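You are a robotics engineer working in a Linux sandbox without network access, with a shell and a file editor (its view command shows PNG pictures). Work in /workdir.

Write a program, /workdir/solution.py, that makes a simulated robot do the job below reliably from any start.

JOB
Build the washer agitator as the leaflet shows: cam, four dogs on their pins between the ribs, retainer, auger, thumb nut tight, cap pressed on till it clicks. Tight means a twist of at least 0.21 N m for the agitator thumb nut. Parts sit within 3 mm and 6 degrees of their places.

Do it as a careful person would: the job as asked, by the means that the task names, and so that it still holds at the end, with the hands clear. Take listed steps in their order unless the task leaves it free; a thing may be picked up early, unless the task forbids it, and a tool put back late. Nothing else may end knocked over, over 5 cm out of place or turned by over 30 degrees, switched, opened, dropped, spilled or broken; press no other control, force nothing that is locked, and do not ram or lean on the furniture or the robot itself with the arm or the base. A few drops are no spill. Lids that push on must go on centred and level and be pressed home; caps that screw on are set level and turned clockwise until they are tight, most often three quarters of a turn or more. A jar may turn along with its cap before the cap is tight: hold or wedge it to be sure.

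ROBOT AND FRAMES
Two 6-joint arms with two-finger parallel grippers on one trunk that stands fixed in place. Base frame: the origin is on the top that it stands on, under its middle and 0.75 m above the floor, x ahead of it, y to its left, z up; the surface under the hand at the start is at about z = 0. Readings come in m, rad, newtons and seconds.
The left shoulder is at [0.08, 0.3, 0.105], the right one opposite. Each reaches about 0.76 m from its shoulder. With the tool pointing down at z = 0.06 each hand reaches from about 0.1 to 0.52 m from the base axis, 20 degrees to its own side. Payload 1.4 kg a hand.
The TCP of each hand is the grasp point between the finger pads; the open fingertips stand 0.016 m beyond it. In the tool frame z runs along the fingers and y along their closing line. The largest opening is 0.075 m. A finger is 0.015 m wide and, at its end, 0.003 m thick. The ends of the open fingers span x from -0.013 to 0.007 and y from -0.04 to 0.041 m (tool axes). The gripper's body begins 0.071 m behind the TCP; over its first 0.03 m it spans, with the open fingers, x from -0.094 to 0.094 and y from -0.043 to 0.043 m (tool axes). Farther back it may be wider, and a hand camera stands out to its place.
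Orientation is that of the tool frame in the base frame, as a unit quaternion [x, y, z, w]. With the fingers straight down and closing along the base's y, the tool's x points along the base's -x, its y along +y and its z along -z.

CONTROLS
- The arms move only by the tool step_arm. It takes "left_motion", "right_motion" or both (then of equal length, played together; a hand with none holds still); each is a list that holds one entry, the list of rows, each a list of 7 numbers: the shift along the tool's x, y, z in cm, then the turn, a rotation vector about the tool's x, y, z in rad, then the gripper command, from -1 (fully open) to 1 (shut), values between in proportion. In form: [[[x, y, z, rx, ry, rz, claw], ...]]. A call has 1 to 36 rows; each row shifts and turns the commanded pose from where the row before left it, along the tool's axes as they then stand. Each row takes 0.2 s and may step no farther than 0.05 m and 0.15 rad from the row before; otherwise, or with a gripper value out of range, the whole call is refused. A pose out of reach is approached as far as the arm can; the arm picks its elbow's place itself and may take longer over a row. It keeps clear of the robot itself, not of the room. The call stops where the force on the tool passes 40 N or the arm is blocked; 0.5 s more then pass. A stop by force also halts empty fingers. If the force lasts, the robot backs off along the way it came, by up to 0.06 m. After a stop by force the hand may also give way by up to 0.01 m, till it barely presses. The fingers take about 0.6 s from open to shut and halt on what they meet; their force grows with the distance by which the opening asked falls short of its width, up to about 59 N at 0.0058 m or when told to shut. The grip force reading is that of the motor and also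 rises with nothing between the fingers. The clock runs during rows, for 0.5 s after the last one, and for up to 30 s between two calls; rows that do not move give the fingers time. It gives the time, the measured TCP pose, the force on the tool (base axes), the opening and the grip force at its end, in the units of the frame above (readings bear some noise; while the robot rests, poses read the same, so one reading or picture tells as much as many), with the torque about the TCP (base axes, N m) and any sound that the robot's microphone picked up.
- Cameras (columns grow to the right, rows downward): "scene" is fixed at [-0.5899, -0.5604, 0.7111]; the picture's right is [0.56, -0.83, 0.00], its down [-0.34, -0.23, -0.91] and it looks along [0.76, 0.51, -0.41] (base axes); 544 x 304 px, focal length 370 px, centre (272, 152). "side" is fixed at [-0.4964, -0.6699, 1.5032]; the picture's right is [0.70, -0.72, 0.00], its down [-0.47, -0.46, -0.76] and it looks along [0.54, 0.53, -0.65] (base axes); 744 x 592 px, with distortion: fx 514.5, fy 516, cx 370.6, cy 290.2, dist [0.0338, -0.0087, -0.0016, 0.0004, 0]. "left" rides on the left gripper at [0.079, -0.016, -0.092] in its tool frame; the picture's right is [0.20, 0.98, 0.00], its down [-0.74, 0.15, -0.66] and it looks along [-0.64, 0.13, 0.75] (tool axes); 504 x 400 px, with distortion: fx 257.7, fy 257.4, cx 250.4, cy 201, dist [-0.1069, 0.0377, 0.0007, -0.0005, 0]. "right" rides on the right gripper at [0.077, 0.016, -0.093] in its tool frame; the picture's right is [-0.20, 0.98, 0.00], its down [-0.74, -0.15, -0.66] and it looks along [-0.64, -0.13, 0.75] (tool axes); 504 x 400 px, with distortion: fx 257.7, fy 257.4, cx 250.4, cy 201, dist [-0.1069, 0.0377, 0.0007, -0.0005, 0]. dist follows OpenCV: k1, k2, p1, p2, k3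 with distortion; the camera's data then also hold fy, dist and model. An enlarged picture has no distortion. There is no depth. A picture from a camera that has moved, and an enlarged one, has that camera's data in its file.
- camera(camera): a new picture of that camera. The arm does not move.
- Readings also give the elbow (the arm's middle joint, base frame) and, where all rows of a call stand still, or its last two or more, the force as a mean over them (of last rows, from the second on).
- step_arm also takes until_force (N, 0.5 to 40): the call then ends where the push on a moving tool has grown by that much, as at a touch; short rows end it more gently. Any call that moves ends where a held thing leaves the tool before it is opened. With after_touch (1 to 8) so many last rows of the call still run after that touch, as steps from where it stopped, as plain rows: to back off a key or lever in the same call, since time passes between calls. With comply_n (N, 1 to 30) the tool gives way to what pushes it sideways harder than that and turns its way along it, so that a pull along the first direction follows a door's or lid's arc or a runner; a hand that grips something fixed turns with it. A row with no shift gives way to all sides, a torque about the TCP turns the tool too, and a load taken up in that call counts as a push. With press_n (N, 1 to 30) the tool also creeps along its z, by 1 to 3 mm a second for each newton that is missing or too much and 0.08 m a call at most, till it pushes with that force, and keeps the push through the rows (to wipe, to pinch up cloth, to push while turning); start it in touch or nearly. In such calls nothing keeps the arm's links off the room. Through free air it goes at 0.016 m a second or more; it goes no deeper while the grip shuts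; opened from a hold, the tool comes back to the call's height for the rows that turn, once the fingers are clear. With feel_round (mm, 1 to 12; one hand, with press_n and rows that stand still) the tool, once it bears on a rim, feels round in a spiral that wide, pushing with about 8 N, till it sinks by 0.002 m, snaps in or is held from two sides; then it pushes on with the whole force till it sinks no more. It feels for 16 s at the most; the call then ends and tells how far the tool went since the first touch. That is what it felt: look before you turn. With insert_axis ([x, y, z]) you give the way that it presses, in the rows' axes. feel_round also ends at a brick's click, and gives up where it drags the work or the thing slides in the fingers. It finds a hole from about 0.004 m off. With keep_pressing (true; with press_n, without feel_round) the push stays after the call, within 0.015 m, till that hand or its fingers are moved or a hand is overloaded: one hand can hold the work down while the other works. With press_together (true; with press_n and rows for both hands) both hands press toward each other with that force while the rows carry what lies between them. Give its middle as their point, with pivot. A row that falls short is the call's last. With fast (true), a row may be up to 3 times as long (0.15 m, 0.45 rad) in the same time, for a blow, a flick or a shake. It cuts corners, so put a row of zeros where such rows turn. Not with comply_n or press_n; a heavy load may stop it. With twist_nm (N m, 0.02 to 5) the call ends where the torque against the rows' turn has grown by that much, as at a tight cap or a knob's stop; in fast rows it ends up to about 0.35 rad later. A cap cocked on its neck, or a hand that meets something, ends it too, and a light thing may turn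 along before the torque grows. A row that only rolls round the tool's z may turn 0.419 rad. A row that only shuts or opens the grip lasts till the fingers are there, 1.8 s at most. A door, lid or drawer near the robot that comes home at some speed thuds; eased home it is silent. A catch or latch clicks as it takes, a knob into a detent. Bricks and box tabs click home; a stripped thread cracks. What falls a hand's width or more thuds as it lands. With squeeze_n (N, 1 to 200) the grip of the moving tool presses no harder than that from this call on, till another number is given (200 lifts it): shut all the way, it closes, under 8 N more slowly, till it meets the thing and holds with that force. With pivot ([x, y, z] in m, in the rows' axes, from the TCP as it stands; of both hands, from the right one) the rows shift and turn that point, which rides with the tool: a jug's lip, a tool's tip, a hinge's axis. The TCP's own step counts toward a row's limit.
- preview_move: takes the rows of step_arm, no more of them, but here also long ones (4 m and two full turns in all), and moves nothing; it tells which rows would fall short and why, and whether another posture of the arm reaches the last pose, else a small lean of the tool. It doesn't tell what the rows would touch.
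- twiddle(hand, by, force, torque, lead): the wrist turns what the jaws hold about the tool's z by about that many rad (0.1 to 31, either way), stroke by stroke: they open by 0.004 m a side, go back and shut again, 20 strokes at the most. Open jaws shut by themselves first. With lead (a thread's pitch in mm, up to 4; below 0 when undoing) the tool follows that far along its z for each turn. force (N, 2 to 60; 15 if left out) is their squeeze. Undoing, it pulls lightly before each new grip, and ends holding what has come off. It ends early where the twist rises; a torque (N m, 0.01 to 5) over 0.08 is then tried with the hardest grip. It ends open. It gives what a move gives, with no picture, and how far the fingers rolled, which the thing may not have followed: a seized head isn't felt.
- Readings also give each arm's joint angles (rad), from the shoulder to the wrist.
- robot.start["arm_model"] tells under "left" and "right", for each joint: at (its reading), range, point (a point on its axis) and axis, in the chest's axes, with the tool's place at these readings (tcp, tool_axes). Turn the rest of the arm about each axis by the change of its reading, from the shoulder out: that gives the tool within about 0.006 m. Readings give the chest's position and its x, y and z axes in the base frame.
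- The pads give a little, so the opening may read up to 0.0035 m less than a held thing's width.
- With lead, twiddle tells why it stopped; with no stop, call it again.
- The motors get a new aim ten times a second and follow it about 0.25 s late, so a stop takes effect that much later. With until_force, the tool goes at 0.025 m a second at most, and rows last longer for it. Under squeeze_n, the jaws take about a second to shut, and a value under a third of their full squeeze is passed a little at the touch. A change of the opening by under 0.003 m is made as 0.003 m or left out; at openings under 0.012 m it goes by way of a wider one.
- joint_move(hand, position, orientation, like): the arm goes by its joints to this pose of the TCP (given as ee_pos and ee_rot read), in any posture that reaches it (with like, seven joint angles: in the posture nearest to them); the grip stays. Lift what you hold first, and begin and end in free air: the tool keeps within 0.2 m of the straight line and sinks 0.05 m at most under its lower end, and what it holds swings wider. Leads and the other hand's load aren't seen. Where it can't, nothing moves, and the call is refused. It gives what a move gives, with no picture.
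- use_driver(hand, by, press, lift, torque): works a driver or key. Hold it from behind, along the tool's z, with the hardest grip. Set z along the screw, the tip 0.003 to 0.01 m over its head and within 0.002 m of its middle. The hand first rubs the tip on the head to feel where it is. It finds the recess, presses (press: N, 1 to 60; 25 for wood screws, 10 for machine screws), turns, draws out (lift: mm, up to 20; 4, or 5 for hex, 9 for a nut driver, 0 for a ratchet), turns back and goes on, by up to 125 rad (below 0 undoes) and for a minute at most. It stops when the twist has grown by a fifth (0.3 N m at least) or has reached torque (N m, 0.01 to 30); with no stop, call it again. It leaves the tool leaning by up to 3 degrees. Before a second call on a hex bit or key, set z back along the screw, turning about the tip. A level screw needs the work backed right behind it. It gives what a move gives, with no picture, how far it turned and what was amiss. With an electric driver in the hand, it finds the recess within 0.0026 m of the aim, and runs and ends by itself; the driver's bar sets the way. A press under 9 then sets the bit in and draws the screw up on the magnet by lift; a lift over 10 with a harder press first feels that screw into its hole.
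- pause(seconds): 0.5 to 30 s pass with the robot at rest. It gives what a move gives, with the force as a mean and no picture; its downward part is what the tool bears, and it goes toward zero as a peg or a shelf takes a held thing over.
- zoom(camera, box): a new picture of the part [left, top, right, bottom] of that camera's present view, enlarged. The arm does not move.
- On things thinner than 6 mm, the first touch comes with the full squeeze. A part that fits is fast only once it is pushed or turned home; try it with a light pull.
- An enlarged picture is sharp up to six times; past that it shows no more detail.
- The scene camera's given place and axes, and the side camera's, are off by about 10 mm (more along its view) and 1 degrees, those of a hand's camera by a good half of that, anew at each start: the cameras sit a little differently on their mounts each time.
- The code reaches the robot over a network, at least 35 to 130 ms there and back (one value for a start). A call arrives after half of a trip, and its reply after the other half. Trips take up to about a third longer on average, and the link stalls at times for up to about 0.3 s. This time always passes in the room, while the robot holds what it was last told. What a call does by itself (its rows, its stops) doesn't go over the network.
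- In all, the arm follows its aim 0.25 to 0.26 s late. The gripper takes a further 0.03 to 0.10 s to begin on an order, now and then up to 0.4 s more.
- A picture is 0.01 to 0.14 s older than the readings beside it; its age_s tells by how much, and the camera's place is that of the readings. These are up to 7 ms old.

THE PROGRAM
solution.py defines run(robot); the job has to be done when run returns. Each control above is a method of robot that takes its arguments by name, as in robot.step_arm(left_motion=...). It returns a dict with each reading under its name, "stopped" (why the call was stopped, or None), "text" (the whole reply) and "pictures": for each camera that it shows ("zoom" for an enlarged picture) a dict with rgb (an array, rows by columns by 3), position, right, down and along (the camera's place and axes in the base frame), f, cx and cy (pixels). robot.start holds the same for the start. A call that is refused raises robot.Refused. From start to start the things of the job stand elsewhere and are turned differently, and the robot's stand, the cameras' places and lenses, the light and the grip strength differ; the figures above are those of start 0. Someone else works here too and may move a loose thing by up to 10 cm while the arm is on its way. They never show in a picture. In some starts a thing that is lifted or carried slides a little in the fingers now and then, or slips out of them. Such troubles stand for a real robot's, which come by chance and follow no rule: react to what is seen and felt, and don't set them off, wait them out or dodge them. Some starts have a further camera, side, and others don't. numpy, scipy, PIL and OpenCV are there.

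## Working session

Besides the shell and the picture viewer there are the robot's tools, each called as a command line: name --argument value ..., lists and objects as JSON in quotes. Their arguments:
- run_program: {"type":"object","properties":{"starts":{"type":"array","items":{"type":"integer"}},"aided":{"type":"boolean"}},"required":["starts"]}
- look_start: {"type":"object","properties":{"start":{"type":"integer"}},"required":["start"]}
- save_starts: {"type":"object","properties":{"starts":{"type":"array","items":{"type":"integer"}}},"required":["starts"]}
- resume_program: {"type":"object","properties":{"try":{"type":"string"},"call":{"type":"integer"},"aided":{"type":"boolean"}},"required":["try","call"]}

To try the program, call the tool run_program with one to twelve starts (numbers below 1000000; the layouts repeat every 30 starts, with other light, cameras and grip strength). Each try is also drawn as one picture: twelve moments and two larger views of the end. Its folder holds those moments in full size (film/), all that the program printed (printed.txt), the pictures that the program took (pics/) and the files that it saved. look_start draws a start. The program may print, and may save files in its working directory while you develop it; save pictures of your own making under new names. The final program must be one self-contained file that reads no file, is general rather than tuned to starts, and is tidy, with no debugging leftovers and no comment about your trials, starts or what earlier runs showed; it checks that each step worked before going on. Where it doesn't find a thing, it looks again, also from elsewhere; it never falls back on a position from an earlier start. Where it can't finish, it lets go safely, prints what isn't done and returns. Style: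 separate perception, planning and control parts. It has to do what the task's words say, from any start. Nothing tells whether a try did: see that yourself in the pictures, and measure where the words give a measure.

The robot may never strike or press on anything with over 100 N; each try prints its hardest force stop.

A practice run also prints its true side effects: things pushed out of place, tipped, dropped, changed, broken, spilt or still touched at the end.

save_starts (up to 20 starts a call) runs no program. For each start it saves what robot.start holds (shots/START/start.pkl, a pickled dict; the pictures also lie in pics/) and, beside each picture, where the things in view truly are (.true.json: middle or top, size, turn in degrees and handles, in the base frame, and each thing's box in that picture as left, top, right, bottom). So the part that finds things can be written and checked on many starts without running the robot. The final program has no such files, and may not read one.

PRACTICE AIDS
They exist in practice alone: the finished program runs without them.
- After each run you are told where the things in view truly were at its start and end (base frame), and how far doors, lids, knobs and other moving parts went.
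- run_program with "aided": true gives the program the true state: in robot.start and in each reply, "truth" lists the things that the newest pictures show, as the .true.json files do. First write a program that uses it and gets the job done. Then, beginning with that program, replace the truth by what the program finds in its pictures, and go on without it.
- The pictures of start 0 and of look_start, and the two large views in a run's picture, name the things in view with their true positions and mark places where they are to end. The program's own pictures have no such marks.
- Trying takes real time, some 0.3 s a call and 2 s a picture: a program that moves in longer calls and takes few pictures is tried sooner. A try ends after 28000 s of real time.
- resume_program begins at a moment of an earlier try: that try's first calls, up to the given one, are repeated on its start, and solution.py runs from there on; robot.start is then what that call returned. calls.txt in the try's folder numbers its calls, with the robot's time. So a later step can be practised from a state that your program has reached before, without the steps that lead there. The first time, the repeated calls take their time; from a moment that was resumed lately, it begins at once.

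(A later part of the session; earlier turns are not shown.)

```bash
cd /workdir; cat src/70_skills.py
```

```text
# ======================================================================================
# Skills of one arm
# ======================================================================================

BOARD = 8 * MM  # the height of the parts boards' floors
ROUGH = np.r_[[15 * MM] * 3, [4 * DEG] * 2, 10 * DEG]  # doubts about poses: before the arm is calibrated,
STANDING = np.r_[5 * MM, 5 * MM, 3 * MM, 0.6 * DEG, 0.6 * DEG, 10 * DEG]  # of a thing that stands upright,
LEANING = np.r_[[5 * MM] * 3, [4 * DEG] * 3]  # of one that does not,
HELD = np.r_[3 * MM, 1 * MM, 3 * MM, 2 * DEG, 5 * DEG, 5 * DEG]  # and of one in the fingers, in the tool's axes
SQUEEZE = 25  # N
LIGHT_SQUEEZE = 7  # the fingers shut slowly with this, and jolt nothing
FIRM_SQUEEZE = 50
FIRST_HEADING = 20 * DEG  # of the hand that sets the nut on
SNUG = 0.15  # N m of twist that end a stroke
TIGHT = 0.3  # N m of twist beyond what the idle joints read


class Worker:
    """Looks for things, takes them, turns them and fits them together with one arm."""

    def __init__(self, arm, scene):
        self.arm, self.scene = arm, scene
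        self.planner = Planner(arm.model, arm.mount)
        self.side = 1 if arm.hand == "left" else -1
        self.vacated = np.zeros(3)  # the last place on the table that a thing was taken from

    # ---- getting about

    def obstacles(self, *spared):
        anywhere = [(0, 0, 1, 0, thing.kind.height + BOARD / 2) for thing in self.scene.sought]
        return np.vstack([cylinders(self.scene.things(*spared)), *self.scene.snags, *anywhere])

    def body(self):
        return self.planner.body(self.arm.opening, self.arm.load)

    def facing(self, point, heading=0.0):
        """A level frame at a point, turned by heading from the way that the arm reaches for it."""
        return frame(point, (self.arm.model.azimuth(point) + heading) * UP)

    def travel(self, goal):
        path = self.planner.route(self.arm.joints, goal, self.body(), self.obstacles())
        self.arm.drive(path, 0.12 if self.arm.load else 0.18)

    def rise(self, least=HOVER):
        """Goes straight up by least, and on till the hand is clear of everything or can go no higher."""
        heights = np.arange(0, 0.16, 0.005)
        poses = np.array([raised(self.arm.tool, height) for height in heights])
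        reached = max(1, np.sum(np.minimum.accumulate(self.arm.model.solve(poses)[1]) > -0.01))
        clear = (heights > least - MM) & (clearance(poses, self.body(), self.obstacles()) > 10 * MM)
        self.arm.glide(poses[np.r_[clear[:reached - 1], True].argmax()])

    def park(self):
        goal = hand_frame((0.27, 0.36 * self.side, 0.2), 0, 14 * DEG)
        if norm(self.arm.miss(goal, np.zeros(3))[:3]) > 15 * MM:
            self.travel(goal)

    def go_to_any(self, poses):
        """Goes to the first of a few poses to which there is a way; tells whether there was one."""
        for pose in poses[:4]:
            try:
                path = self.planner.route(self.arm.joints, pose, self.body(), self.obstacles())
            except Setback:
                continue
            self.arm.drive(path, 0.18)
            return True
        return False

    def go_to_see(self, point, distances):
        return self.go_to_any(self.planner.viewpoints(point, distances, self.body(), self.obstacles()))

    # ---- looking

    def close_up(self, thing, border=8 * MM):
        return self.arm.look(thing.middle, thing.kind.radius + border)

    def sight(self, thing, spread=STANDING, reach=8 * MM):
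        """Measures a thing anew where it is thought to be; gives the fit, or None if it is not there."""
        view = self.close_up(thing, reach).behind(self.scene.things(thing) + ([self.held()] if self.arm.load else []))
        sway = 40 if thing.kind is CAM else 8 if thing.kind.period else 0
        turns = [angle * DEG * thing.pose[:3, 2] for angle in range(-sway, sway + 1, 8)]
        fit = track(view, thing.kind.shape, resting(thing.pose), LEANING if leans(thing.pose) else spread, reach, turns)
        if fit.score < GOOD_FIT:
            return None
        self.scene.correct(thing, fit.pose)
        return fit

    def sight_anyhow(self, thing):
        """Measures a thing anew that may lie any way up; gives the fit, or None if it is not there."""
        view = self.close_up(thing, 8 * MM + 0.4 * thing.kind.radius).behind(self.scene.things(thing))
        fit = fit_anyhow(view, thing.kind, thing.middle)
        if fit.score < GOOD_FIT:
            return None
        thing.move_to(fit.pose)
        return fit

    def confirm(self, thing, reach=8 * MM, anyhow=False):
        """Measures a thing anew that has to be there."""
        if not (self.sight_anyhow(thing) if anyhow else self.sight(thing, reach=reach)):
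            if thing in self.scene.standing:
                self.scene.lose(thing)
            raise Setback(f"the {thing.kind.name} is not where it was")

    def is_new(self, thing):
        """Whether a thing stands apart from all known ones."""
        known = cylinders(self.scene.things())
        return np.all(norm(known[:, :2] - thing.middle[:2]) > known[:, 2] + 4 * MM)

    def search(self, wanted, spread=STANDING, floors=(0, BOARD), anyhow=False):
        """Looks the table over, each time from where most of the likely places show, till these things are found."""
        radius, height = np.max([thing.kind.patch for thing in wanted], 0) * MM
        marks = np.vstack([ring(0.8 * radius + 12 * MM, 0, 4), height * UP])
        poses, preview = self.planner.outlooks(self.body(), self.obstacles()), self.arm.preview()
        if not len(poses):
            return
        shown = np.array([preview.seen_from(inverse(pose)).overlooks(PLACES, marks) for pose in poses])
        joints, unseen = self.arm.model.solve(poses)[0], np.ones(len(PLACES))
        for _ in range(8):
            likely = sum((1 + (norm(PLACES[:, :2] - thing.pose[:2, 3]) / 0.1) ** 2) ** -2 for thing in wanted)
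            effort = norm((joints - self.arm.joints) * JOINT_SWEEP)
            if not wanted or not self.go_to_any(poses[np.argsort(-(shown @ (likely * unseen)) / (6 + effort))]):
                return
            view = self.arm.look()
            for kind in sorted({thing.kind for thing in wanted}, key=KINDS.index):
                fallen = anyhow and kind.upset
                found = self.find_fallen(view, kind) if fallen else self.find_upright(view, kind, spread, floors)
                for thing, seen in zip([thing for thing in wanted if thing.kind is kind], found):
                    self.scene.find(thing, seen.pose)
            wanted = [thing for thing in wanted if thing in self.scene.sought]
            unseen[view.overlooks(PLACES, marks)] *= 0.5
            unseen[view.behind(self.scene.things()).overlooks(PLACES, marks)] *= 0.2

    def find_upright(self, view, kind, spread, floors):
        """Yields the upright things of a kind that a view shows, but for known ones."""
        for fit in detect(view.behind(self.scene.things()), kind, floors, spread):
            seen = Thing(kind, fit.pose)
            if self.is_new(seen) and self.sight(seen, spread):
                yield seen

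    def find_fallen(self, view, kind):
        """Yields the likeliest thing of a kind that a view shows, but for known ones, however it lies."""
        def in_line(thing, others):
            eye = view.camera[:3, 3]
            return any(norm(np.cross(other.middle - eye, unit(thing.middle - eye))) < kind.radius for other in others)

        known, tried, found = [thing for thing in self.scene.things() if thing.kind is kind], [], []
        for pose in likely_places(view, kind, (0, BOARD, 3 * BOARD), 0.1):
            seen = Thing(kind, pose)
            if len(tried) < 3 and not in_line(seen, known + tried):
                tried.append(Thing(kind, pose))
                fit = self.sight_anyhow(seen)
                if fit and fit.score > SURE_FIT and not in_line(seen, known):
                    found.append((fit.score, seen))
        if found:
            yield max(found, key=lambda find: find[0])[1]

    def calibrate(self, kind, floor):
        """Learns the errors of the joints from views of one thing in very different postures, the near ones last."""
        arm, scene, postures = self.arm, self.scene, []
        thing, = [thing for thing in scene.sought + scene.standing if thing.kind is kind]
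        landmark = Thing(kind, thing.pose)
        for _ in range(14):
            if thing in scene.sought:
                self.search([thing], ROUGH, floor + np.arange(-20, 21, 8) * MM)
                if thing in scene.sought:
                    raise Setback(f"the {kind.name} was not found")
                landmark = Thing(kind, thing.pose)
            elif len(postures) == 7:
                return
            elif postures:
                distances = kind.radius + np.array((0.22, 0.18, 0.14, 0.1, 0.06))[:2 + len(postures)]
                poses = self.planner.viewpoints(thing.middle, distances, self.body(), self.obstacles())
                joints = arm.model.solve(poses)[0]
                novelty = norm((joints[:, None] - np.array(postures)) * (2, 1, 1, 2, 2, 0.7)).min(1)
                self.go_to_any(poses[np.argsort(-novelty)])
            fit = self.sight(thing, ROUGH, 25 * MM if len(postures) < 3 else 12 * MM)
            if fit is None:
                scene.lose(thing)
                continue
            postures.append(arm.joints)
            axes = np.kron(np.eye(2), arm.tool[:3, :3])
            landmark.pose = frame((*fit.pose[:2, 3], floor), yaw_of(fit.pose) * UP)
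            arm.model.learn(arm.joints, arm.read_pose, inverse(arm.tool) @ fit.pose, axes.T @ fit.information @ axes,
                            landmark)
            thing.move_to(landmark.pose)
        raise Setback(f"the {arm.hand} arm could not be calibrated")

    # ---- taking and putting down

    def held(self):
        """The thing in the fingers, as it is posed in the room."""
        return Thing(self.arm.load.kind, self.arm.tool @ self.arm.load.pose)

    def sight_load(self):
        """Measures anew how the load sits in the fingers; tells whether it was seen there."""
        load = self.arm.load
        view = self.close_up(self.held()).behind(self.scene.things()).seen_from(self.arm.tool)
        for reach, sway in ((6, 8), (14, 32)):
            turns = [(0, angle * DEG, 0) for angle in range(-sway, sway + 1, 8)]
            fit = track(view, load.kind.shape, load.pose, HELD * reach / 6, reach * MM, turns)
            if fit.score > GOOD_FIT:
                load.pose = fit.pose
                return True
        return False

    def confirm_load(self):
        if not self.sight_load():
            raise Setback(f"the {self.arm.load.kind.name} is not in the fingers as it should be")

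    def descend(self, goal):
        """Lowers the open fingers round a thing."""
        over = frame(15 * MM * unit(UP - goal[2, 1] * goal[:3, 1])) @ goal
        self.arm.glide(over)
        self.arm.settle(over, within=1.5 * MM)
        self.arm.glide(goal)

    def close_on(self, goal, width, squeeze=SQUEEZE):
        """Settles at a pose and shuts the fingers on a thing of this width."""
        arm = self.arm
        arm.settle(goal, within=1 * MM)
        if arm.miss(goal, np.zeros(3))[2] < -4 * MM:
            tips = apply(arm.tool, FINGERTIPS + np.outer((-1, 1), (0, arm.opening / 2, 0)))
            self.scene.snags += [(x, y, 4 * MM, 0, z) for x, y, z in tips]
            raise Setback("the fingertips are held up")
        self.scene.snags.clear()
        arm.shut(squeeze)
        if not width - 4 * MM < arm.opening < width + 2 * MM:
            raise Setback(f"the fingers stand {arm.opening / MM:.0f} mm apart, not {width / MM:.0f} mm")

    def ease(self, thing, options, goals, lift, spared=None):
        """How well a thing can be taken with one of these grasps and be had at one of the goals."""
        return self.planner.transfer(thing, options, goals, lift, self.obstacles(spared or thing))[0]

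    def take(self, thing, options, goals, lift):
        """Picks a thing up in such a way that it can be had at one of the goals and lift over it."""
        arm = self.arm
        for _ in range(3):
            _, grasp, turn = self.planner.transfer(thing, options, goals, lift, self.obstacles(thing))
            if grasp is None:
                self.scene.snags.clear()
                raise Setback(f"no grasp suits the {thing.kind.name}")
            planned = thing.pose = thing.pose @ turn
            arm.open(grasp.width + GAPE)
            self.travel(raised(planned @ grasp.tool, HOVER))
            self.confirm(thing, reach=18 * MM)
            if apart(thing.pose, planned) < 13 * MM:
                break
        self.descend(resting(thing.pose) @ grasp.tool)
        self.close_on(resting(thing.pose) @ grasp.tool, grasp.width)
        self.scene.standing.remove(thing)
        if thing.pose[2, 3] < 2 * BOARD and not leans(thing.pose):
            self.vacated = thing.pose[:3, 3]
        arm.load = Thing(thing.kind, inverse(arm.tool) @ thing.pose)
        arm.load.pose[1, 3] = inverse(grasp.tool)[1, 3]
        self.rise()
        self.confirm_load()

    def goal_merits(self, goals, lift):
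        """How well poses for the load suit the hand. The margins of the plan may be used up by now."""
        tools, body = goals @ inverse(self.arm.load.pose), self.planner.body(self.arm.opening + RELEASE)
        return self.planner.merit(tools, body, self.obstacles(), lift, least=-1 * MM, least_room=0)

    def best_goal(self, goals, lift):
        """The index of the pose for the load that suits the hand best."""
        merit = self.goal_merits(goals, lift)
        if merit.max() == -np.inf:
            raise Setback(f"the {self.arm.load.kind.name} cannot be brought to its place as it is held")
        return merit.argmax()

    def release(self):
        """Takes the load as standing where it is; gives it."""
        thing, self.arm.load = self.held(), None
        self.scene.standing.append(thing)
        return thing

    def let_go(self):
        self.arm.relax()
        self.arm.open(self.arm.opening + RELEASE)
        self.rise()

    def put_down(self, goals):
        arm = self.arm
        goal = goals[self.best_goal(goals, HOVER)]
        self.travel(raised(goal, HOVER) @ inverse(arm.load.pose))
        self.sight_load()
        tool = goal @ inverse(arm.load.pose)
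        arm.glide(raised(tool, 8 * MM))
        arm.settle(raised(tool, 8 * MM), arm.load.pose[:3, 3], 2 * MM)
        arm.lower(tool, arm.load.pose[:3, 3])
        thing = self.release()
        self.let_go()
        self.confirm(thing, anyhow=leans(goal))
        return thing

    def recover(self):
        """Gets the hand into free air, keeping only what it had lifted."""
        arm = self.arm
        arm.relax()
        if arm.load:
            arm.shut(SQUEEZE)
            if arm.opening < 5 * MM:
                self.scene.lose(self.release())
        if not arm.load:
            arm.open(max(arm.opening + RELEASE, 30 * MM) if arm.claw == 1 else arm.opening)
        self.rise(HOVER if arm.tool[2, 3] < 0.05 else 0)

    # ---- assembling

    def thread_on(self, guide, seats, fitting):
        """Lowers the load onto one of these seats, given in the guide's frame; gives that seat."""
        arm = self.arm
        seat = seats[self.best_goal(levelled(guide.pose) @ seats, fitting.clear)]

        def tool_at(height):
            mouth = levelled(guide.pose @ raised(seat, fitting.mouth))
            return raised(mouth, height - fitting.mouth) @ inverse(arm.load.pose)

        def hover(height, within):
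            if abs(arm.miss(tool_at(height), arm.load.pose[:3, 3])[2]) > 3 * MM:
                arm.glide(tool_at(height))
            arm.settle(tool_at(height), arm.load.pose[:3, 3], within)

        self.travel(tool_at(fitting.clear))
        self.confirm_load()
        self.best_goal(levelled(guide.pose) @ seat[None], fitting.clear)
        hover(fitting.clear, 1.5 * MM)
        for height in [*fitting.looks, *[fitting.looks[-1]] * 2]:
            hover(height, 1.5 * MM)
            if height != fitting.clear:
                self.confirm_load()
            self.confirm(guide, reach=12 * MM)
            if height == fitting.looks[-1]:
                hover(fitting.mouth + 3 * MM, 0.7 * MM)
                if arm.insert(tool_at(0), arm.load.pose[:3, 3]) < SEATED:
                    return seat
                arm.relax()
        raise Setback(f"the {arm.load.kind.name} does not go down onto its seat")

    def check_seat(self, part, guide, seat):
        """Makes sure by sight, from a second place if need be, that a part lies in its seat."""
        if self.seen_seated(part, guide, seat):
            return
        if self.go_to_see(part.middle, part.kind.radius + np.array((0.14, 0.17, 0.2))):
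            if self.seen_seated(part, guide, seat):
                return
        self.confirm(part)
        raise Setback(f"the {part.kind.name} does not lie in its seat")

    def seen_seated(self, part, guide, seat):
        fit = self.sight(part)
        if fit is None or not self.sight(guide):
            return False
        miss = offset(fit.pose, levelled(guide.pose) @ seat)
        aside = norm(np.cross(miss[:3], unit(fit.pose[:3, 3] - (self.arm.tool @ self.arm.mount)[:3, 3])))
        return aside < 3.2 * MM and norm(miss[:3]) < 6 * MM and (part.kind is not DOG or abs(miss[5]) < 4.5 * DEG)

    def widest_arc(self, centre, options):
        """The grasp with which the hand can turn farthest about a point, and its headings at that arc's ends."""
        def end(grasp, side):
            headings = side * np.arange(0, 81, 5) * DEG
            tools = np.array([self.facing(centre, heading) @ grasp.tool for heading in headings])
            _, room = self.arm.model.solve(tools)
            return headings[max(0, np.sum(np.minimum.accumulate(room) > 2 * JOINT_ROOM) - 1)]

        def merit(arc):
            grasp, first, last = arc
            _, (room,) = self.arm.model.solve(raised(self.facing(centre) @ grasp.tool, HOVER)[None])
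            return room > 0, first - last

        return max(((grasp, end(grasp, 1), end(grasp, -1)) for grasp in options), key=merit)

    def grip_to_turn(self, thing, grasp, heading, squeeze):
        """Grips a round thing on the shaft; the fingers may be round it already."""
        def tool_at(heading):
            return self.facing(thing.pose[:3, 3], heading) @ grasp.tool

        if norm(self.arm.miss(tool_at(heading), np.zeros(3))[:3]) > 15 * MM:
            self.arm.open(grasp.width + GAPE)
            self.travel(raised(tool_at(0), 25 * MM))
            self.confirm(thing)
            self.descend(tool_at(0))
            self.arm.swing(thing.pose[:3, 3], heading)
        self.confirm(thing)
        self.close_on(tool_at(heading), grasp.width, squeeze)

    def turn_cam(self, cam, angle):
        grasp, first, last = self.widest_arc(cam.pose[:3, 3], HUB_GRASPS)
        angle = np.clip(angle, last - first, first - last)
        self.grip_to_turn(cam, grasp, (first + last - angle) / 2, LIGHT_SQUEEZE)
        self.arm.swing(cam.pose[:3, 3], angle)
        cam.move_to(cam.pose @ spin(angle))
        self.let_go()
        self.confirm(cam)

    def shift_base(self, base, step):
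        """Lifts the base by its shaft and sets it down a step away; the arm sags by half of the lift."""
        arm, lift = self.arm, 32 * MM * UP
        self.grip_to_turn(base, self.widest_arc(base.pose[:3, 3], BASE.grasps)[0], 0, FIRM_SQUEEZE)
        start = arm.tool
        shifts = np.vstack([np.linspace(0 * UP, lift, 8), np.linspace(lift, lift + step, 16),
                            np.linspace(lift + step, step, 10)])
        arm.follow([frame(shift) @ arm.aim for shift in shifts])
        base.move_to(frame(offset(arm.tool, start)[:3] * (1, 1, 0)) @ base.pose)
        self.let_go()
        self.confirm(base, reach=20 * MM)

    def start_thread(self, auger, seats):
        """Sets the nut on the shaft and gives it a first turn, till a light pull shows that the thread has taken."""
        arm, load = self.arm, self.arm.load
        arm.shut(FIRM_SQUEEZE)
        for _ in range(4):
            self.thread_on(auger, seats, FITTINGS[NUT])
            nut = self.release()
            _, _, last = self.widest_arc(nut.pose[:3, 3], [Grasp(inverse(load.pose), arm.opening)])
            arm.swing(nut.pose[:3, 3], last - FIRST_HEADING, 3 * MM)
            arm.relax()
            height = arm.tool[2, 3]
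            arm.shift_aim(np.r_[8 * MM * UP, 0, 0, 0])
            if arm.tool[2, 3] < height + 4.5 * MM:
                return nut
            self.scene.standing.remove(nut)
            arm.load = load
        raise Setback("the nut's thread does not take")

    def tighten(self, centre, idle):
        """Creeps on till the twist, less what the idle joints read, shows the nut to be tight."""
        twists = [0.0]
        for _ in range(20):
            self.arm.swing(centre, -2 * DEG)
            twists.append(self.arm.twist() - idle)
            if np.mean(twists[-2:]) > TIGHT:
                return True
        return False

    def screw_home(self, nut):
        """Turns the nut clockwise, stroke by stroke, till it is tight."""
        arm, idle = self.arm, [0.1]
        grasp, first, last = self.widest_arc(nut.pose[:3, 3], NUT.grasps)
        for _ in range(50):
            self.grip_to_turn(nut, grasp, first, FIRM_SQUEEZE)
            centre, start = nut.pose[:3, 3], arm.tool
            snug = arm.swing(centre, last - first, 1.5 * MM, twist_nm=SNUG)
            if not snug:
                idle.append(arm.reading("torque")[2])
            elif self.tighten(centre, np.percentile(idle, 70)):
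                self.let_go()
                return
            arm.open(grasp.width + RELEASE)
            arm.relax()
            arm.swing(centre, offset(start, arm.tool)[5] % (2 * np.pi))
        raise Setback("the nut does not get tight")

    def press_home(self, cap):
        """Pushes on the middle of the cap with the shut fingertips, harder and harder, till it clicks."""
        arm = self.arm

        def tool_at(height):
            top = self.facing(cap.pose[:3, 3] + (CAP.height + height) * UP)
            return top @ hand_frame((0, 0, 0), 0, 12 * DEG) @ frame(-FINGERTIPS)

        arm.shut(SQUEEZE)
        self.travel(tool_at(12 * MM))
        self.confirm(cap)
        arm.settle(tool_at(6 * MM), FINGERTIPS, 1 * MM)
        arm.lower(tool_at(0), FINGERTIPS)
        for force in (10, 14, 18, 22, 26, 30, 30):
            arm.push_down(force)
            if self.has_clicked():
                break
        arm.relax()
        arm.glide(tool_at(15 * MM))
        if not self.has_clicked():
            raise Setback("the cap has not clicked")

    def has_clicked(self):
        return "snap" in self.arm.link.sounds or "click" in self.arm.link.sounds
```

```bash
cd /workdir; cat src/80_job.py
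```

```text
# ======================================================================================
# The job
# ======================================================================================

TABLE = ((0, 360), (0, 0.2), (0.6, 2))  # its colour
MIDDLE = np.array((0.23, 0.05, 0))  # of the table, between the arms
ATTEMPTS = 8
REST_TILTS = np.array((0, 20, 30, 90, 102, 112, 180)) * DEG  # from which a part that is let go comes to lie on a face


class Job:
    def __init__(self, robot):
        self.link, self.scene = Link(robot), Scene()
        self.left, self.right = self.workers = [Worker(Arm(self.link, hand), self.scene) for hand in ("left", "right")]
        self.busy = self.right  # the other arm is parked
        self.middle_view = None
        self.setbacks = 0  # in the present step
        self.steps = [("find the base", self.prepare_right),
                      ("find the parts", self.prepare_left),
                      ("fit the cam", lambda: self.fit(CAM)),
                      *((f"fit dog {number + 1}", self.fit_dog) for number in range(DOG.count)),
                      ("fit the retainer", lambda: self.fit(RETAINER)),
                      ("fit the auger", lambda: self.fit(AUGER)),
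                      ("start the thumb nut", self.start_nut),
                      ("tighten the thumb nut", self.tighten_nut),
                      ("set the cap on", self.set_cap_on),
                      ("press the cap home", self.press_cap),
                      ("take the hands away", self.clear_hands)]

    def run(self):
        while self.steps and self.attempt(*self.steps[0]):
            del self.steps[0]
        if self.steps:
            self.withdraw()
            print("Not done:", "; ".join(name for name, _ in self.steps))
        else:
            print("The agitator is built.")

    def attempt(self, name, step):
        for self.setbacks in range(ATTEMPTS):
            try:
                if self.setbacks:
                    self.busy.recover()
                if self.middle_view:
                    self.take_stock(doubt_base=self.setbacks > 0)
                    self.empty_hands()
                    self.place_base()
                step()
                return True
            except (Setback, ValueError) as setback:  # the latter when a search for the best has nothing to choose from
                print(f"Trying to {name}: {setback}.")
        return False

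    def withdraw(self):
        for action in (self.busy.recover, self.empty_hands, self.clear_hands):
            try:
                action()
            except (Setback, ValueError) as setback:
                print(f"Withdrawing: {setback}.")

    def use(self, worker):
        if worker is not self.busy:
            self.busy.park()
            self.busy = worker
        return worker

    def clear_hands(self):
        self.busy.park()

    # ---- knowing where things are

    def prepare_right(self):
        for worker in (self.right, self.left):
            shoulder = worker.arm.model.points[0]
            place = shoulder + 0.24 * unit((worker.arm.tool[:3, 3] - shoulder) * (1, 1, 0))
            worker.arm.glide(hand_frame((*place[:2], 0.205), worker.arm.model.azimuth(place), 16 * DEG), 0.12)
        self.right.calibrate(BASE, 0)
        self.right.search([thing for thing in self.scene.sought if thing.pose[1, 3] < 0])

    def prepare_left(self):
        self.use(self.left).calibrate(CAM, BOARD)
        self.take_stock()
        if not self.use(self.left).go_to_see(MIDDLE, (0.3, 0.34, 0.38)):
            raise Setback("the middle of the table cannot be seen")
        self.middle_view = self.left.arm.look()

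    def take_stock(self, doubt_base=False):
        """Finds what is sought, first with the nearer arm and then with either."""
        for base in self.scene.loose(BASE) if doubt_base else ():
            if self.use(self.right).go_to_see(base.pose[:3, 3] + 0.05 * UP, (0.24, 0.28, 0.32)):
                if not self.right.sight(base, reach=20 * MM):
                    self.scene.lose(base)
                    self.right.rise(0)
        for either in (False, True):
            for worker in self.workers:
                wanted = [thing for thing in self.scene.sought if either or thing.pose[1, 3] * worker.side > 0]
                if wanted:
                    self.use(worker).search(wanted, anyhow=bool(self.middle_view))
        if self.scene.sought:
            raise Setback(f"the {self.scene.sought[0].kind.name} is nowhere to be seen")

    # ---- getting a part into the right hand

    def room_at(self, spots, part):
        """How far a part would stay from all else at these places."""
        others = cylinders(self.scene.things(*part.with_riders()))
        gaps = norm(spots[:, None, :2] - others[:, :2]) - others[:, 2]
        return gaps.min(1) - norm(part.kind.skin[:, :2]).max()

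    def free_spots(self, part):
        """Bare places for a part, well apart: those in easy reach of both hands first, others after setbacks."""
        spots = grid(np.arange(0.15, 0.37, 0.01), np.arange(-0.04, 0.17, 0.01), (0,))
        spots = spots[self.room_at(spots, part) > 5 * MM]
        merit = 3 * np.minimum(self.room_at(spots, part), 0.06)
        merit -= np.maximum(*(norm(spots[:, :2] - worker.arm.model.points[0, :2]) for worker in self.workers))
        for radius in (15, 30, 45, 55):
            merit += 2 * self.middle_view.share_of_colour(TABLE, spots[:, None] + ring(radius * MM, 0, 24))
        chosen = []
        for spot in spots[np.argsort(-merit)[:np.sum(merit > merit.max() - 0.4)]]:
            if all(norm(spot - other) > 25 * MM for other in chosen):
                chosen.append(spot)
        return list(np.roll(chosen[:8], -(self.setbacks // 2), 0))

    def relays(self, part, goals, lift):
        """Ways to move a part, the best first: a worker, its grasps, and poses that suit the right hand."""
        kind, places = part.kind, []
        for options in (kind.grasps, kind.spare_grasps):
            for number, spot in enumerate(self.free_spots(part)):
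                poses = frame(spot) @ ANY_TURN
                if number == len(places):
                    ease = np.array([self.right.ease(Thing(kind, pose), kind.grasps, goals, lift, part)
                                     for pose in (poses if kind is DOG else poses[:1])])
                    places.append(poses[np.resize(ease > ease.max() - 0.25, len(poses))])
                if len(places[number]):
                    yield from ((worker, options, places[number]) for worker in self.workers)
        for spot in self.free_spots(part):
            if norm(spot[:2] - part.pose[:2, 3]) > 20 * MM:
                for worker in self.workers:
                    yield worker, kind.grasps + kind.spare_grasps, frame(spot) @ ANY_TURN

    def rightings(self, part):
        """Ways to set down a part that has fallen over: so tilted that it rocks onto its foot, else onto its side."""
        if part.kind.tipping_grasps and tilt_of(part.pose) > 45 * DEG:
            spots = self.free_spots(part) + [part.ground] * int(part.ground[2] < 1.5 * BOARD)
            for tilt, spot in itertools.product(REST_TILTS[:-1], spots):
                poses = (frame(spot) @ rests(part.kind, tilt))[self.tippable(part, spot) if tilt > 45 * DEG else ...]
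                if len(poses):
                    yield from ((worker, part.kind.tipping_grasps, poses) for worker in self.workers)

    def tippable(self, part, spot):
        """Which of the ways to lie on its side at a spot let a hand stand a part up."""
        lying, rocking = (frame(spot) @ rests(part.kind, tilt * DEG) for tilt in (90, 30))
        good = np.zeros(len(lying), bool)
        for worker, grasp in itertools.product(self.workers, part.kind.tipping_grasps):
            hand = worker.planner.body(grasp.width + GAPE), worker.obstacles(part)
            if worker.planner.merit(rocking @ grasp.tool, *hand, HOVER).max() > -np.inf:
                good |= worker.planner.merit(lying @ grasp.tool, *hand, HOVER) > 1.8
        return good

    def fetch(self, kind, goals, lift):
        """The right hand takes a part; if it cannot as the part lies, that is first set down on a better spot."""
        part = min(self.scene.loose(kind), key=lambda thing: apart(thing.pose, goals[0]))
        for _ in range(4):
            if part.pose[1, 3] < 0.17 and self.right.ease(part, kind.grasps, goals, lift) > -np.inf:
                break
            for worker, options, poses in itertools.chain(self.rightings(part), self.relays(part, goals, lift)):
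                if worker.ease(part, options, poses, HOVER) > -np.inf:
                    self.use(worker).take(part, options, poses, HOVER)
                    part = worker.put_down(poses)
                    break
        self.use(self.right).take(part, kind.grasps, goals, lift)

    def empty_hands(self):
        """Sets down what a hand still holds, where it came from or else on a free spot."""
        for worker in [worker for worker in self.workers if worker.arm.load]:
            load = worker.arm.load
            spots = np.array([worker.vacated, *self.free_spots(load)])
            for tilt, spot in itertools.product(REST_TILTS, spots[self.room_at(spots, load) > -5 * MM]):
                poses = frame(spot) @ rests(load.kind, tilt)
                if worker.goal_merits(poses, HOVER).max() > -np.inf:
                    self.use(worker).put_down(poses)
                    break
            else:
                raise Setback(f"there is no place for the {load.kind.name}")

    def place_base(self):
        """Moves the base a little if it stands too near the right shoulder, or too far back, to be built on."""
        def slack(spots):
            return np.minimum(norm(spots[..., :2] - self.right.arm.model.points[1, :2]) - 0.2, 0.385 - spots[..., 0])

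        base, = self.scene.loose(BASE)
        place = base.pose[:3, 3]
        if slack(place) < (-8 * MM if base.riders else 0) and not self.scene.fitted(AUGER):
            spots = place + grid(*[np.arange(-0.12, 0.12, 0.005)] * 2, (0,))
            room = np.minimum(self.room_at(spots, base), self.room_at((spots + place) / 2, base))
            spots = spots[(slack(spots) > 0.02) & (room > 0)]
            if len(spots):
                spot = min(spots, key=lambda spot: 2 * norm(spot - place) + norm(spot - MIDDLE))
                self.use(self.right).shift_base(base, spot - place)

    # ---- the steps

    def fit(self, kind, seats=None):
        fitting = FITTINGS[kind]
        (guide,), seats = self.scene.fitted(fitting.guide), fitting.seats if seats is None else seats
        self.fetch(kind, levelled(guide.pose) @ seats, fitting.clear)
        seat = self.right.thread_on(guide, seats, fitting)
        part = self.right.release()
        self.right.let_go()
        self.right.check_seat(part, guide, seat)
        self.scene.join(part, guide)
        part.move_to(frame((levelled(guide.pose) @ seat)[:3, 3], yaw_of(part.pose) * UP))

    def fit_dog(self):
        """Fits a dog to a free pin, first turning the cam if none of those suits the hand."""
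        (cam,), planner = self.scene.fitted(CAM), self.right.planner
        free = np.array([seat for seat in DOG_SEATS
                         if all(apart(cam.pose @ seat, dog.pose) > 15 * MM for dog in cam.riders)])
        obstacles = self.right.obstacles(*cam.with_riders(), *self.scene.loose(DOG))

        def merit(angle):
            goals = levelled(cam.pose) @ spin(angle) @ free
            return max(planner.merit(goals @ grasp.tool, planner.body(grasp.width + RELEASE), obstacles,
                                     FITTINGS[DOG].clear).max() for grasp in DOG.grasps) - 0.4 * (angle != 0)

        angle = max(np.arange(-90, 91, 30) * DEG, key=merit)
        if angle:
            self.use(self.right).turn_cam(cam, angle)
        self.fit(DOG, free)

    def start_nut(self):
        auger, = self.scene.fitted(AUGER)
        yaw = yaw_of(self.right.facing(auger.pose[:3, 3], FIRST_HEADING)) - yaw_of(auger.pose)
        seats = FITTINGS[NUT].seats[:1] @ spin(yaw)
        self.fetch(NUT, levelled(auger.pose) @ seats, FITTINGS[NUT].clear)
        self.scene.join(self.right.start_thread(auger, seats), auger)
        self.right.let_go()

    def tighten_nut(self):
        (auger,), (nut,) = self.scene.fitted(AUGER), self.scene.fitted(NUT)
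        self.use(self.right).screw_home(nut)
        self.right.check_seat(nut, auger, frame(NUT_SEAT * UP))

    def set_cap_on(self):
        self.link.sounds = ""
        self.fit(CAP)

    def press_cap(self):
        (auger,), (cap,) = self.scene.fitted(AUGER), self.scene.fitted(CAP)
        self.use(self.right).press_home(cap)
        self.right.check_seat(cap, auger, FITTINGS[CAP].seats[0])


def run(robot):
    Job(robot).run()
```

```bash
cd /workdir; cat src/50_planning.py; cat src/60_control.py
```

```text
# ======================================================================================
# Planning
# ======================================================================================

FAR_EDGE = 0.43  # the hands avoid the back of the table, where the leaflet and other tall things stand
MAST = (0, 0, 0.06, 0, 1)  # a cylinder: x, y, radius, bottom, top
WRIST_RADIUS = 0.065
JOINT_ROOM = 0.03
JOINT_SWEEP = (1, 1, 1, 0.6, 0.6, 0.4)  # how far each joint moves the hand, in proportion
HOVER = 35 * MM
GAPE = 15 * MM  # how much wider than a part the fingers open to take it,
RELEASE = 8 * MM  # and to let it go


def rests(kind, tilt):
    """Poses, on the ground at the origin, in which a part is tilted by so much the way that the fingers can tip it."""
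    if not (tilt and kind.tipping_grasps):
        return ANY_TURN
    turns = [frame(turn=side * tilt * kind.tipping_grasps[0].tool[:3, 1]) for side in (-1, 1)]
    return np.vstack([ANY_TURN @ raised(turn, -apply(turn, kind.skin)[:, 2].min()) for turn in turns])


def cylinders(things):
    rows = [MAST]
    for thing in things:
        for x, y, radius, bottom, top in np.array(thing.kind.bulk) * MM:
            low, high = apply(thing.pose, [(x, y, bottom), (x, y, top)])
            lean = radius * np.sin(tilt_of(thing.pose))
            rows.append((*(low + high)[:2] / 2, radius + norm((high - low)[:2]) / 2,
                         min(low[2], high[2]) - lean, max(low[2], high[2]) + lean))
    return np.array(rows)


def hand_points(opening, lens):
    """Points over the fingers, the palm, the wrist and the camera, in the tool's frame."""
    heights, backs, thicknesses = np.array(FINGER_SECTIONS[::-1]).T
    finger = [(x, y, z) for z in np.linspace(16, -57, 9) for y in (0, np.interp(z, heights, thicknesses))
              for x in np.linspace(np.interp(z, heights, backs), 6, 2 + int((16 - z) / 9))]
    palm = grid(np.linspace(*PALM[0], 9), np.linspace(*PALM[1], 8), PALM[2][1:])
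    wrist = [ring(34, z, 10) - (44, 0, 0) for z in (-90, -130, -170, -210)]
    camera = lens / MM + (9, 0, -9) + np.vstack([22 * unit(grid(*[(-1, 0, 1)] * 3)), [(-35, 0, -8), (-60, 0, -10)]])
    return np.vstack([*both_fingers(finger, opening), palm, *wrist, camera]) * MM


def clearance(poses, points, obstacles):
    """For each pose, the least distance from the points that it carries to the obstacles."""
    placed = apply(poses, points).astype(np.float32)
    least = np.full(len(poses), 0.1)
    low, high = placed.min((0, 1)) - 0.03, placed.max((0, 1)) + 0.03
    for x, y, radius, bottom, top in obstacles:
        if low[0] - radius < x < high[0] + radius and low[1] - radius < y < high[1] + radius and top > low[2]:
            beside = np.hypot(placed[..., 0] - x, placed[..., 1] - y) - radius
            least = np.minimum(least, np.maximum(beside, np.abs(placed[..., 2] - (top + bottom) / 2)
                                                 - (top - bottom) / 2).min(1))
    return least


def joint_line(start, end):
    return np.linspace(start, end, 2 + int(np.abs((end - start) * JOINT_SWEEP).max() / 0.03))


def shortest_way(stops, is_free, budget=400):
    """Joint angles from the first stop to the second by way of others; lines are checked only when needed."""
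    lengths = norm((stops[:, None] - stops) * JOINT_SWEEP) + 0.05
    ways, queue = {0: stops[:1]}, []

    def leave(stop, cost):
        for other in range(len(stops)):
            so_far = cost + lengths[stop, other]
            heapq.heappush(queue, (so_far + 1.5 * lengths[other, 1], so_far, stop, other))

    leave(0, 0)
    while queue and budget and 1 not in ways:
        _, cost, last, stop = heapq.heappop(queue)
        if stop not in ways:
            budget -= 1
            line = joint_line(stops[last], stops[stop])
            if is_free(line):
                ways[stop] = np.vstack([ways[last], line[1:]])
                leave(stop, cost)
    return ways.get(1)


class Planner:
    """Chooses poses and ways for one arm."""

    def __init__(self, model, mount):
        self.model, self.mount = model, mount
        self.random = np.random.default_rng(0)

    def body(self, opening, load=None):
        points = hand_points(opening, self.mount[:3, 3])
        return points if load is None else np.vstack([points, apply(load.pose, load.kind.skin)])

    def overreach(self, joints, placed):
        """How far the wrist, or the points placed by these joint angles, come beyond the far edge."""
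        wrists = self.model.true_wrists(joints)
        return np.maximum(placed[..., 0].max(1), wrists[..., 0].max(1) + WRIST_RADIUS) - FAR_EDGE

    def merit(self, poses, body, obstacles, lift=0.0, least=2 * MM, least_room=JOINT_ROOM, overreach=0.2):
        """How good it is to have the hand at each pose and up to lift over it; -inf where it cannot be."""
        joints, room = self.model.solve(poses)
        if lift:
            room = np.minimum(room, self.model.solve(raised(poses, lift))[1])
        merit = np.full(len(poses), -np.inf)
        ok = room > least_room
        if ok.any():
            clear = clearance(poses[ok], body, obstacles)
            if lift:
                clear = np.minimum(clear, clearance(raised(poses[ok], lift / 2), body, obstacles))
            placed = apply(poses[ok], body)
            bulky = placed[:, body[:, 2] < -0.05, 2].min(1) > 19 * MM
            beyond = np.maximum(self.overreach(joints[ok], placed), 0)
            merit[ok] = np.where((clear > least) & bulky & (beyond <= overreach),
                                 np.minimum(room[ok] / 0.15, 1) + np.minimum(clear / 0.01, 1) - beyond / 0.02
                                 - 0.1 * np.abs(joints[ok, 5]), -np.inf)
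        return merit

    def viewpoints(self, point, distances, body, obstacles):
        """Poses from which the camera sees a point clear of the fingers, the best first."""
        sight = self.mount[:3, :3] @ unit(np.array([0, -0.27, 1]))
        azimuth = self.model.azimuth(point)
        poses = np.array([hand_frame(point, azimuth + heading * DEG, pitch * DEG)
                          @ frame(-self.mount[:3, 3] - far * sight)
                          for heading, pitch, far in grid(range(-120, 121, 20), range(-10, 41, 10), distances)])
        return self.in_free_air(poses, body, obstacles)

    def outlooks(self, body, obstacles):
        """Poses all round the shoulder from which to look the table over."""
        foot = frame(self.model.points[0] * (1, 1, 0))
        heights = body[:, 2].max() + np.array((0.135, 0.185, 0.22))
        places = np.array([foot @ spin(azimuth * DEG) @ frame((radius, 0, height), (0, -lean * DEG, 0))
                           for azimuth, radius, height, lean
                           in grid(range(-80, 81, 20), (0.16, 0.22, 0.28, 0.34), heights, (0, 17, 34))])
        turns = np.array([hand_frame((0, 0, 0), *angles * DEG) for angles in grid(range(-105, 106, 35), (-20, 0, 20))])
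        return self.in_free_air(np.vstack(places[:, None] @ turns), body, obstacles)

    def in_free_air(self, poses, body, obstacles):
        """Those poses that keep well clear of everything, the best first."""
        merit = self.merit(poses, body, obstacles, least=20 * MM, overreach=0) - 0.5 * norm(poses[:, :2, 2])
        merit[poses[:, 2, 3] < 0.06] = -np.inf
        return poses[np.argsort(-merit)[:np.isfinite(merit).sum()]]

    def transfer(self, thing, options, goals, lift, obstacles):
        """Of some grasps, the best both to take a thing and to have it at one of the goals (and lift over it).

        Gives the merit, the grasp, and the spin of the thing's own frame that goes with it.
        """
        best = (-np.inf, None, None)
        pose, turns = resting(thing.pose), thing.kind.symmetries
        for grasp in options:
            tools, body = pose @ turns @ grasp.tool, self.body(grasp.width + GAPE)
            here = self.merit(tools, body, obstacles, HOVER) - np.abs(tools[:, 2, 1])
            here[apply(tools, body)[..., 2].min(1) < thing.ground[2] - 0.5 * MM] = -np.inf
            if here.max() > -np.inf:
                there = self.merit(goals @ grasp.tool, self.body(grasp.width + RELEASE), obstacles, lift).max()
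                merit = here.max() + there - norm(grasp.tool[:2, 2])
                best = max(best, (merit, grasp, turns[here.argmax()]), key=lambda option: option[0])
        return best

    def route(self, start, goal, body, obstacles):
        """Joint angles along a short, free way to a pose."""
        (end,), (room,) = self.model.solve(goal[None])
        if room < 0:
            raise Setback("a pose is out of reach")

        def clear(joints):
            poses = self.model.true_poses(joints)
            placed = apply(poses, body)
            return np.c_[np.minimum(clearance(poses, body, obstacles), placed[..., 2].min(1) - 0.011),
                         15 * MM - self.overreach(joints, placed)]

        def free(joints):
            """The margins, to things and to the far edge, narrow toward an end that is itself close to them."""
            margins = (slack + norm(joints[:, None] - (start, end))[..., None] * (0.02, 0.04)).min(1)
            return np.all(clear(joints) > np.minimum(15 * MM, margins), 1)

        slack = clear(np.array([start, end])) - 2 * MM
        if free(joint_line(start, end)).all():
            return joint_line(start, end)
        for scatter in (0.15, 0.3, 0.45):
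            stops = start + np.clip(self.random.uniform(-0.2, 1.2, (250, 1)), 0, 1) * (end - start)
            stops += self.random.normal((0, -0.5, 0, 0, 0, 0), (1, 1, 1, 1, 0.5, 2), stops.shape) * scatter
            stops = np.clip(stops, *(self.model.limits + (0.05, -0.05)).T)
            way = shortest_way(np.vstack([start, end, stops[free(stops)]]),
                               lambda line: free(line[::4]).all() and free(line).all())
            if way is not None:
                return way
        raise Setback("no free way for the arm")


# ======================================================================================
# Control
# ======================================================================================

STRIDE = 2.5 * MM  # of a step toward a touch
SEATED = 2.5 * MM  # a part that comes to rest lower than this over its seat is in


class Link:
    """The robot, its latest readings and what it has heard."""

    def __init__(self, robot):
        self.robot, self.readings = robot, robot.start
        self.sounds = ""

    def call(self, control, **arguments):
        try:
            reply = getattr(self.robot, control)(**arguments)
        except self.robot.Refused as refusal:
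            raise Setback(f"{control} was refused: {refusal}") from refusal
        if "left_ee_pos" in reply:
            self.readings = reply
        self.sounds += f" {reply.get('heard') or ''}".rstrip()
        return reply


class Arm:
    """One arm with its hand and camera. Poses given to it and by it are true ones, not readings."""

    def __init__(self, link, hand):
        self.link, self.hand = link, hand
        self.model = ArmModel(link.robot.start, hand)
        self.aim = self.read_pose
        self.claw = -1.0
        self.load = None  # the Thing in the fingers, posed in the tool's frame
        self.lens = self.link.call("camera", camera=hand)["pictures"][hand]
        axes = Rotation.from_matrix(np.transpose([self.lens[axis] for axis in ("right", "down", "along")]))
        self.given_mount = inverse(self.read_pose) @ frame(self.lens["position"], axes.as_rotvec())
        self.mount = camera_mount([self.lens], self.given_mount)

    def reading(self, name):
        return np.array(self.link.readings[f"{self.hand}_{name}"], float)

    @property
    def read_pose(self):
        return frame(self.reading("ee_pos"), Rotation.from_quat(self.reading("ee_rot")).as_rotvec())

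    @property
    def joints(self):
        return self.reading("joint angles")[JOINTS]

    @property
    def opening(self):
        return float(self.reading("opening"))

    @property
    def tool(self):
        return self.model.corrected(self.joints[None], self.read_pose)[0]

    @property
    def lag(self):
        return offset(self.aim, self.read_pose)

    def preview(self):
        """What the hand's camera can see, as a view in the tool's frame whose picture is out of date."""
        return View(self.lens, self.mount, [(hand_cover(self.opening), np.eye(4))])

    def look(self, point=None, radius=None):
        """A view from the hand's camera: all of it, or enlarged round a point."""
        whole = self.preview().seen_from(inverse(self.tool))
        if point is None:
            return View(self.link.call("camera", camera=self.hand)["pictures"][self.hand], whole.camera, whole.covers)
        half = whole.size / 2 * np.clip(radius / whole.pixel_size(point) / (whole.size[1] / 2), 1 / 5, 1)
        middle = np.clip(whole.pixels(point), half, whole.size - half)
        reply = self.link.call("zoom", camera=self.hand, box=np.r_[middle - half, middle + half].tolist())
        return View(reply["pictures"]["zoom"], whole.camera, whole.covers)

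    def follow(self, aims, **options):
        """Leads the commanded pose through these readings, one row each; tells whether twist_nm stopped it."""
        stops = [self.aim]
        for aim in aims:
            start, step = stops[-1], offset(aim, stops[-1])
            count = 1 + int(max(norm(step[:3]) / 0.048, norm(step[3:]) / 0.145))
            stops += [nudge(start, step * (i + 1) / count) for i in range(count)]
        stops = np.array(stops)
        steps = offset(inverse(stops[:-1]) @ stops[1:], np.eye(4)) * (100, 100, 100, 1, 1, 1)
        rows = np.c_[steps, np.full(len(steps), self.claw)].tolist()
        for first in range(0, len(rows), 36):
            reply = self.link.call("step_arm", **{f"{self.hand}_motion": [rows[first:first + 36]]}, **options)
            self.aim = self.read_pose if reply["stopped"] else stops[min(first + 36, len(rows))]
            if reply["stopped"] and "twist_nm" in options and "torque" in reply["stopped"]:
                return True
            if reply["stopped"]:
                raise Setback(f"the {self.hand} arm was stopped: {reply['stopped']}")
            if not options and (norm(self.lag[:3]) > 25 * MM or norm(self.lag[3:]) > 10 * DEG):
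                raise Setback(f"the {self.hand} arm fell short of its aim")
        return False

    def relax(self):
        """Sets the commanded pose to the present one."""
        self.aim = self.read_pose
        self.link.call("joint_move", hand=self.hand, position=self.aim[:3, 3].tolist(),
                       orientation=Rotation.from_matrix(self.aim[:3, :3]).as_quat().tolist(),
                       like=self.reading("joint angles").tolist())

    def drive(self, path, speed, lead=np.zeros(6)):
        """Moves along rows of joint angles, easing in and out, the commanded pose being ahead by lead."""
        poses = self.model.read_poses(path)
        steps = offset(poses[1:], poses[:-1])
        rows = np.r_[0, np.cumsum(np.maximum(norm(steps[:, :3]) / (0.2 * speed), norm(steps[:, 3:]) / 0.11) + 1e-9)]
        ticks = np.linspace(0, 1, 2 + int(1.3 * rows[-1]))[1:]
        at = rows[-1] * (ticks - 0.25 * np.sin(2 * np.pi * ticks) / (2 * np.pi))
        aims = self.model.read_poses(np.transpose([np.interp(at, rows, joint) for joint in path.T]))
        self.follow([nudge(aim, lead) for aim in aims])

    def glide(self, goal, speed=0.06):
        """Moves the tool in a straight line, making up for the present sag if it carries a load."""
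        start = self.tool
        joints, room = self.model.solve(np.array([nudge(start, share * offset(goal, start))
                                                  for share in np.linspace(0, 1, 8)]))
        if room[1:].min() < -0.02:
            raise Setback("a pose is out of reach")
        self.drive(joints, speed, self.lag * bool(self.load))

    def swing(self, centre, angle, sink=0.0, **options):
        """Turns the hand about the vertical through a point while it sinks, keeping up any push."""
        poses = [frame(centre - share * sink * UP, share * angle * UP) @ frame(-centre) @ self.tool
                 for share in np.linspace(0, 1, 2 + int(abs(angle) / (7.5 * DEG)))]
        aims = self.model.read_poses(self.model.solve(np.array(poses))[0])
        return self.follow([nudge(aim, offset(self.aim, aims[0])) for aim in aims[1:]], **options)

    def miss(self, goal, point):
        """The step from the tool's pose to the goal, the shift being that of a point in the tool's frame."""
        return offset(goal @ frame(point), self.tool @ frame(point))

    def shift_aim(self, step, point=np.zeros(3)):
        self.follow([nudge(self.aim @ frame(point), step) @ frame(-point)])

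    def settle(self, goal, point=np.zeros(3), within=0.7 * MM):
        """Works off what the soft joints leave of the way to a goal, unless the empty hand is held up."""
        for _ in range(10):
            miss, held_up = self.miss(goal, point), not self.load and norm(self.lag[:3]) > 14 * MM
            if held_up or norm(miss[:3] * (1, 1, 0.6)) < within and norm(miss[3:]) < 1 * DEG:
                return
            miss[:3] *= min(1, 5 * MM / norm(miss[:3]))
            self.shift_aim(miss * (0.8, 0.8, 0.8, 0.5, 0.5, 0.5), point)

    def lower(self, goal, point, leeway=3 * MM):
        """Steps down toward a goal, steering by leeway at most, till the hand is held up; gives its height."""
        high, low = self.model.read_poses(self.model.solve(np.array([self.tool, raised(self.tool, -0.02)]))[0])
        stride = offset(low @ frame(point), high @ frame(point)) * STRIDE / 0.02
        heights, steered = [], np.zeros(6)
        while True:
            miss = self.miss(goal, point)
            heights.append(-miss[2])
            if heights[-1] < -6 * MM or len(heights) > 3 and heights[-4] - heights[-1] < STRIDE:
                return heights[-1]
            steer = steered + miss * (0.5, 0.5, 0, 0, 0, 0)
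            steer *= min(1, leeway / (norm(steer) + 1e-9))
            self.shift_aim(stride + steer - steered, point)
            steered = steer

    def wiggle(self, radius):
        """Circles round the commanded place, so that a part on the edge of its hole slides in."""
        self.follow([frame(shift) @ self.aim for shift in ring(radius, 0, 10)] * 2 + [self.aim])

    def insert(self, goal, point):
        """Lowers a part into a close fit, wiggling where it catches; gives its height over the goal."""
        height = self.lower(goal, point)
        for radius in (2.5 * MM, 4 * MM, 5.5 * MM):
            if height < SEATED:
                break
            self.wiggle(radius)
            if -self.miss(goal, point)[2] < height - 1.5 * MM:
                height = self.lower(goal, point, leeway=0)
        return height

    def twist(self):
        """The torque about the vertical, as a mean over a moment at rest."""
        self.follow([self.aim] * 3)
        return self.reading("torque")[2]

    def push_down(self, force):
        down = self.read_pose[:3, :3].T @ -UP
        self.follow([self.aim] * 15, press_n=force, insert_axis=down.tolist(), keep_pressing=True)

    def open(self, opening):
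        self.claw = float(np.clip(1 - 2 * opening / FULL_OPENING, -1, 1))
        self.follow([self.aim] * 2)

    def shut(self, squeeze):
        self.claw = 1.0
        self.follow([self.aim] * 3, squeeze_n=squeeze)
```

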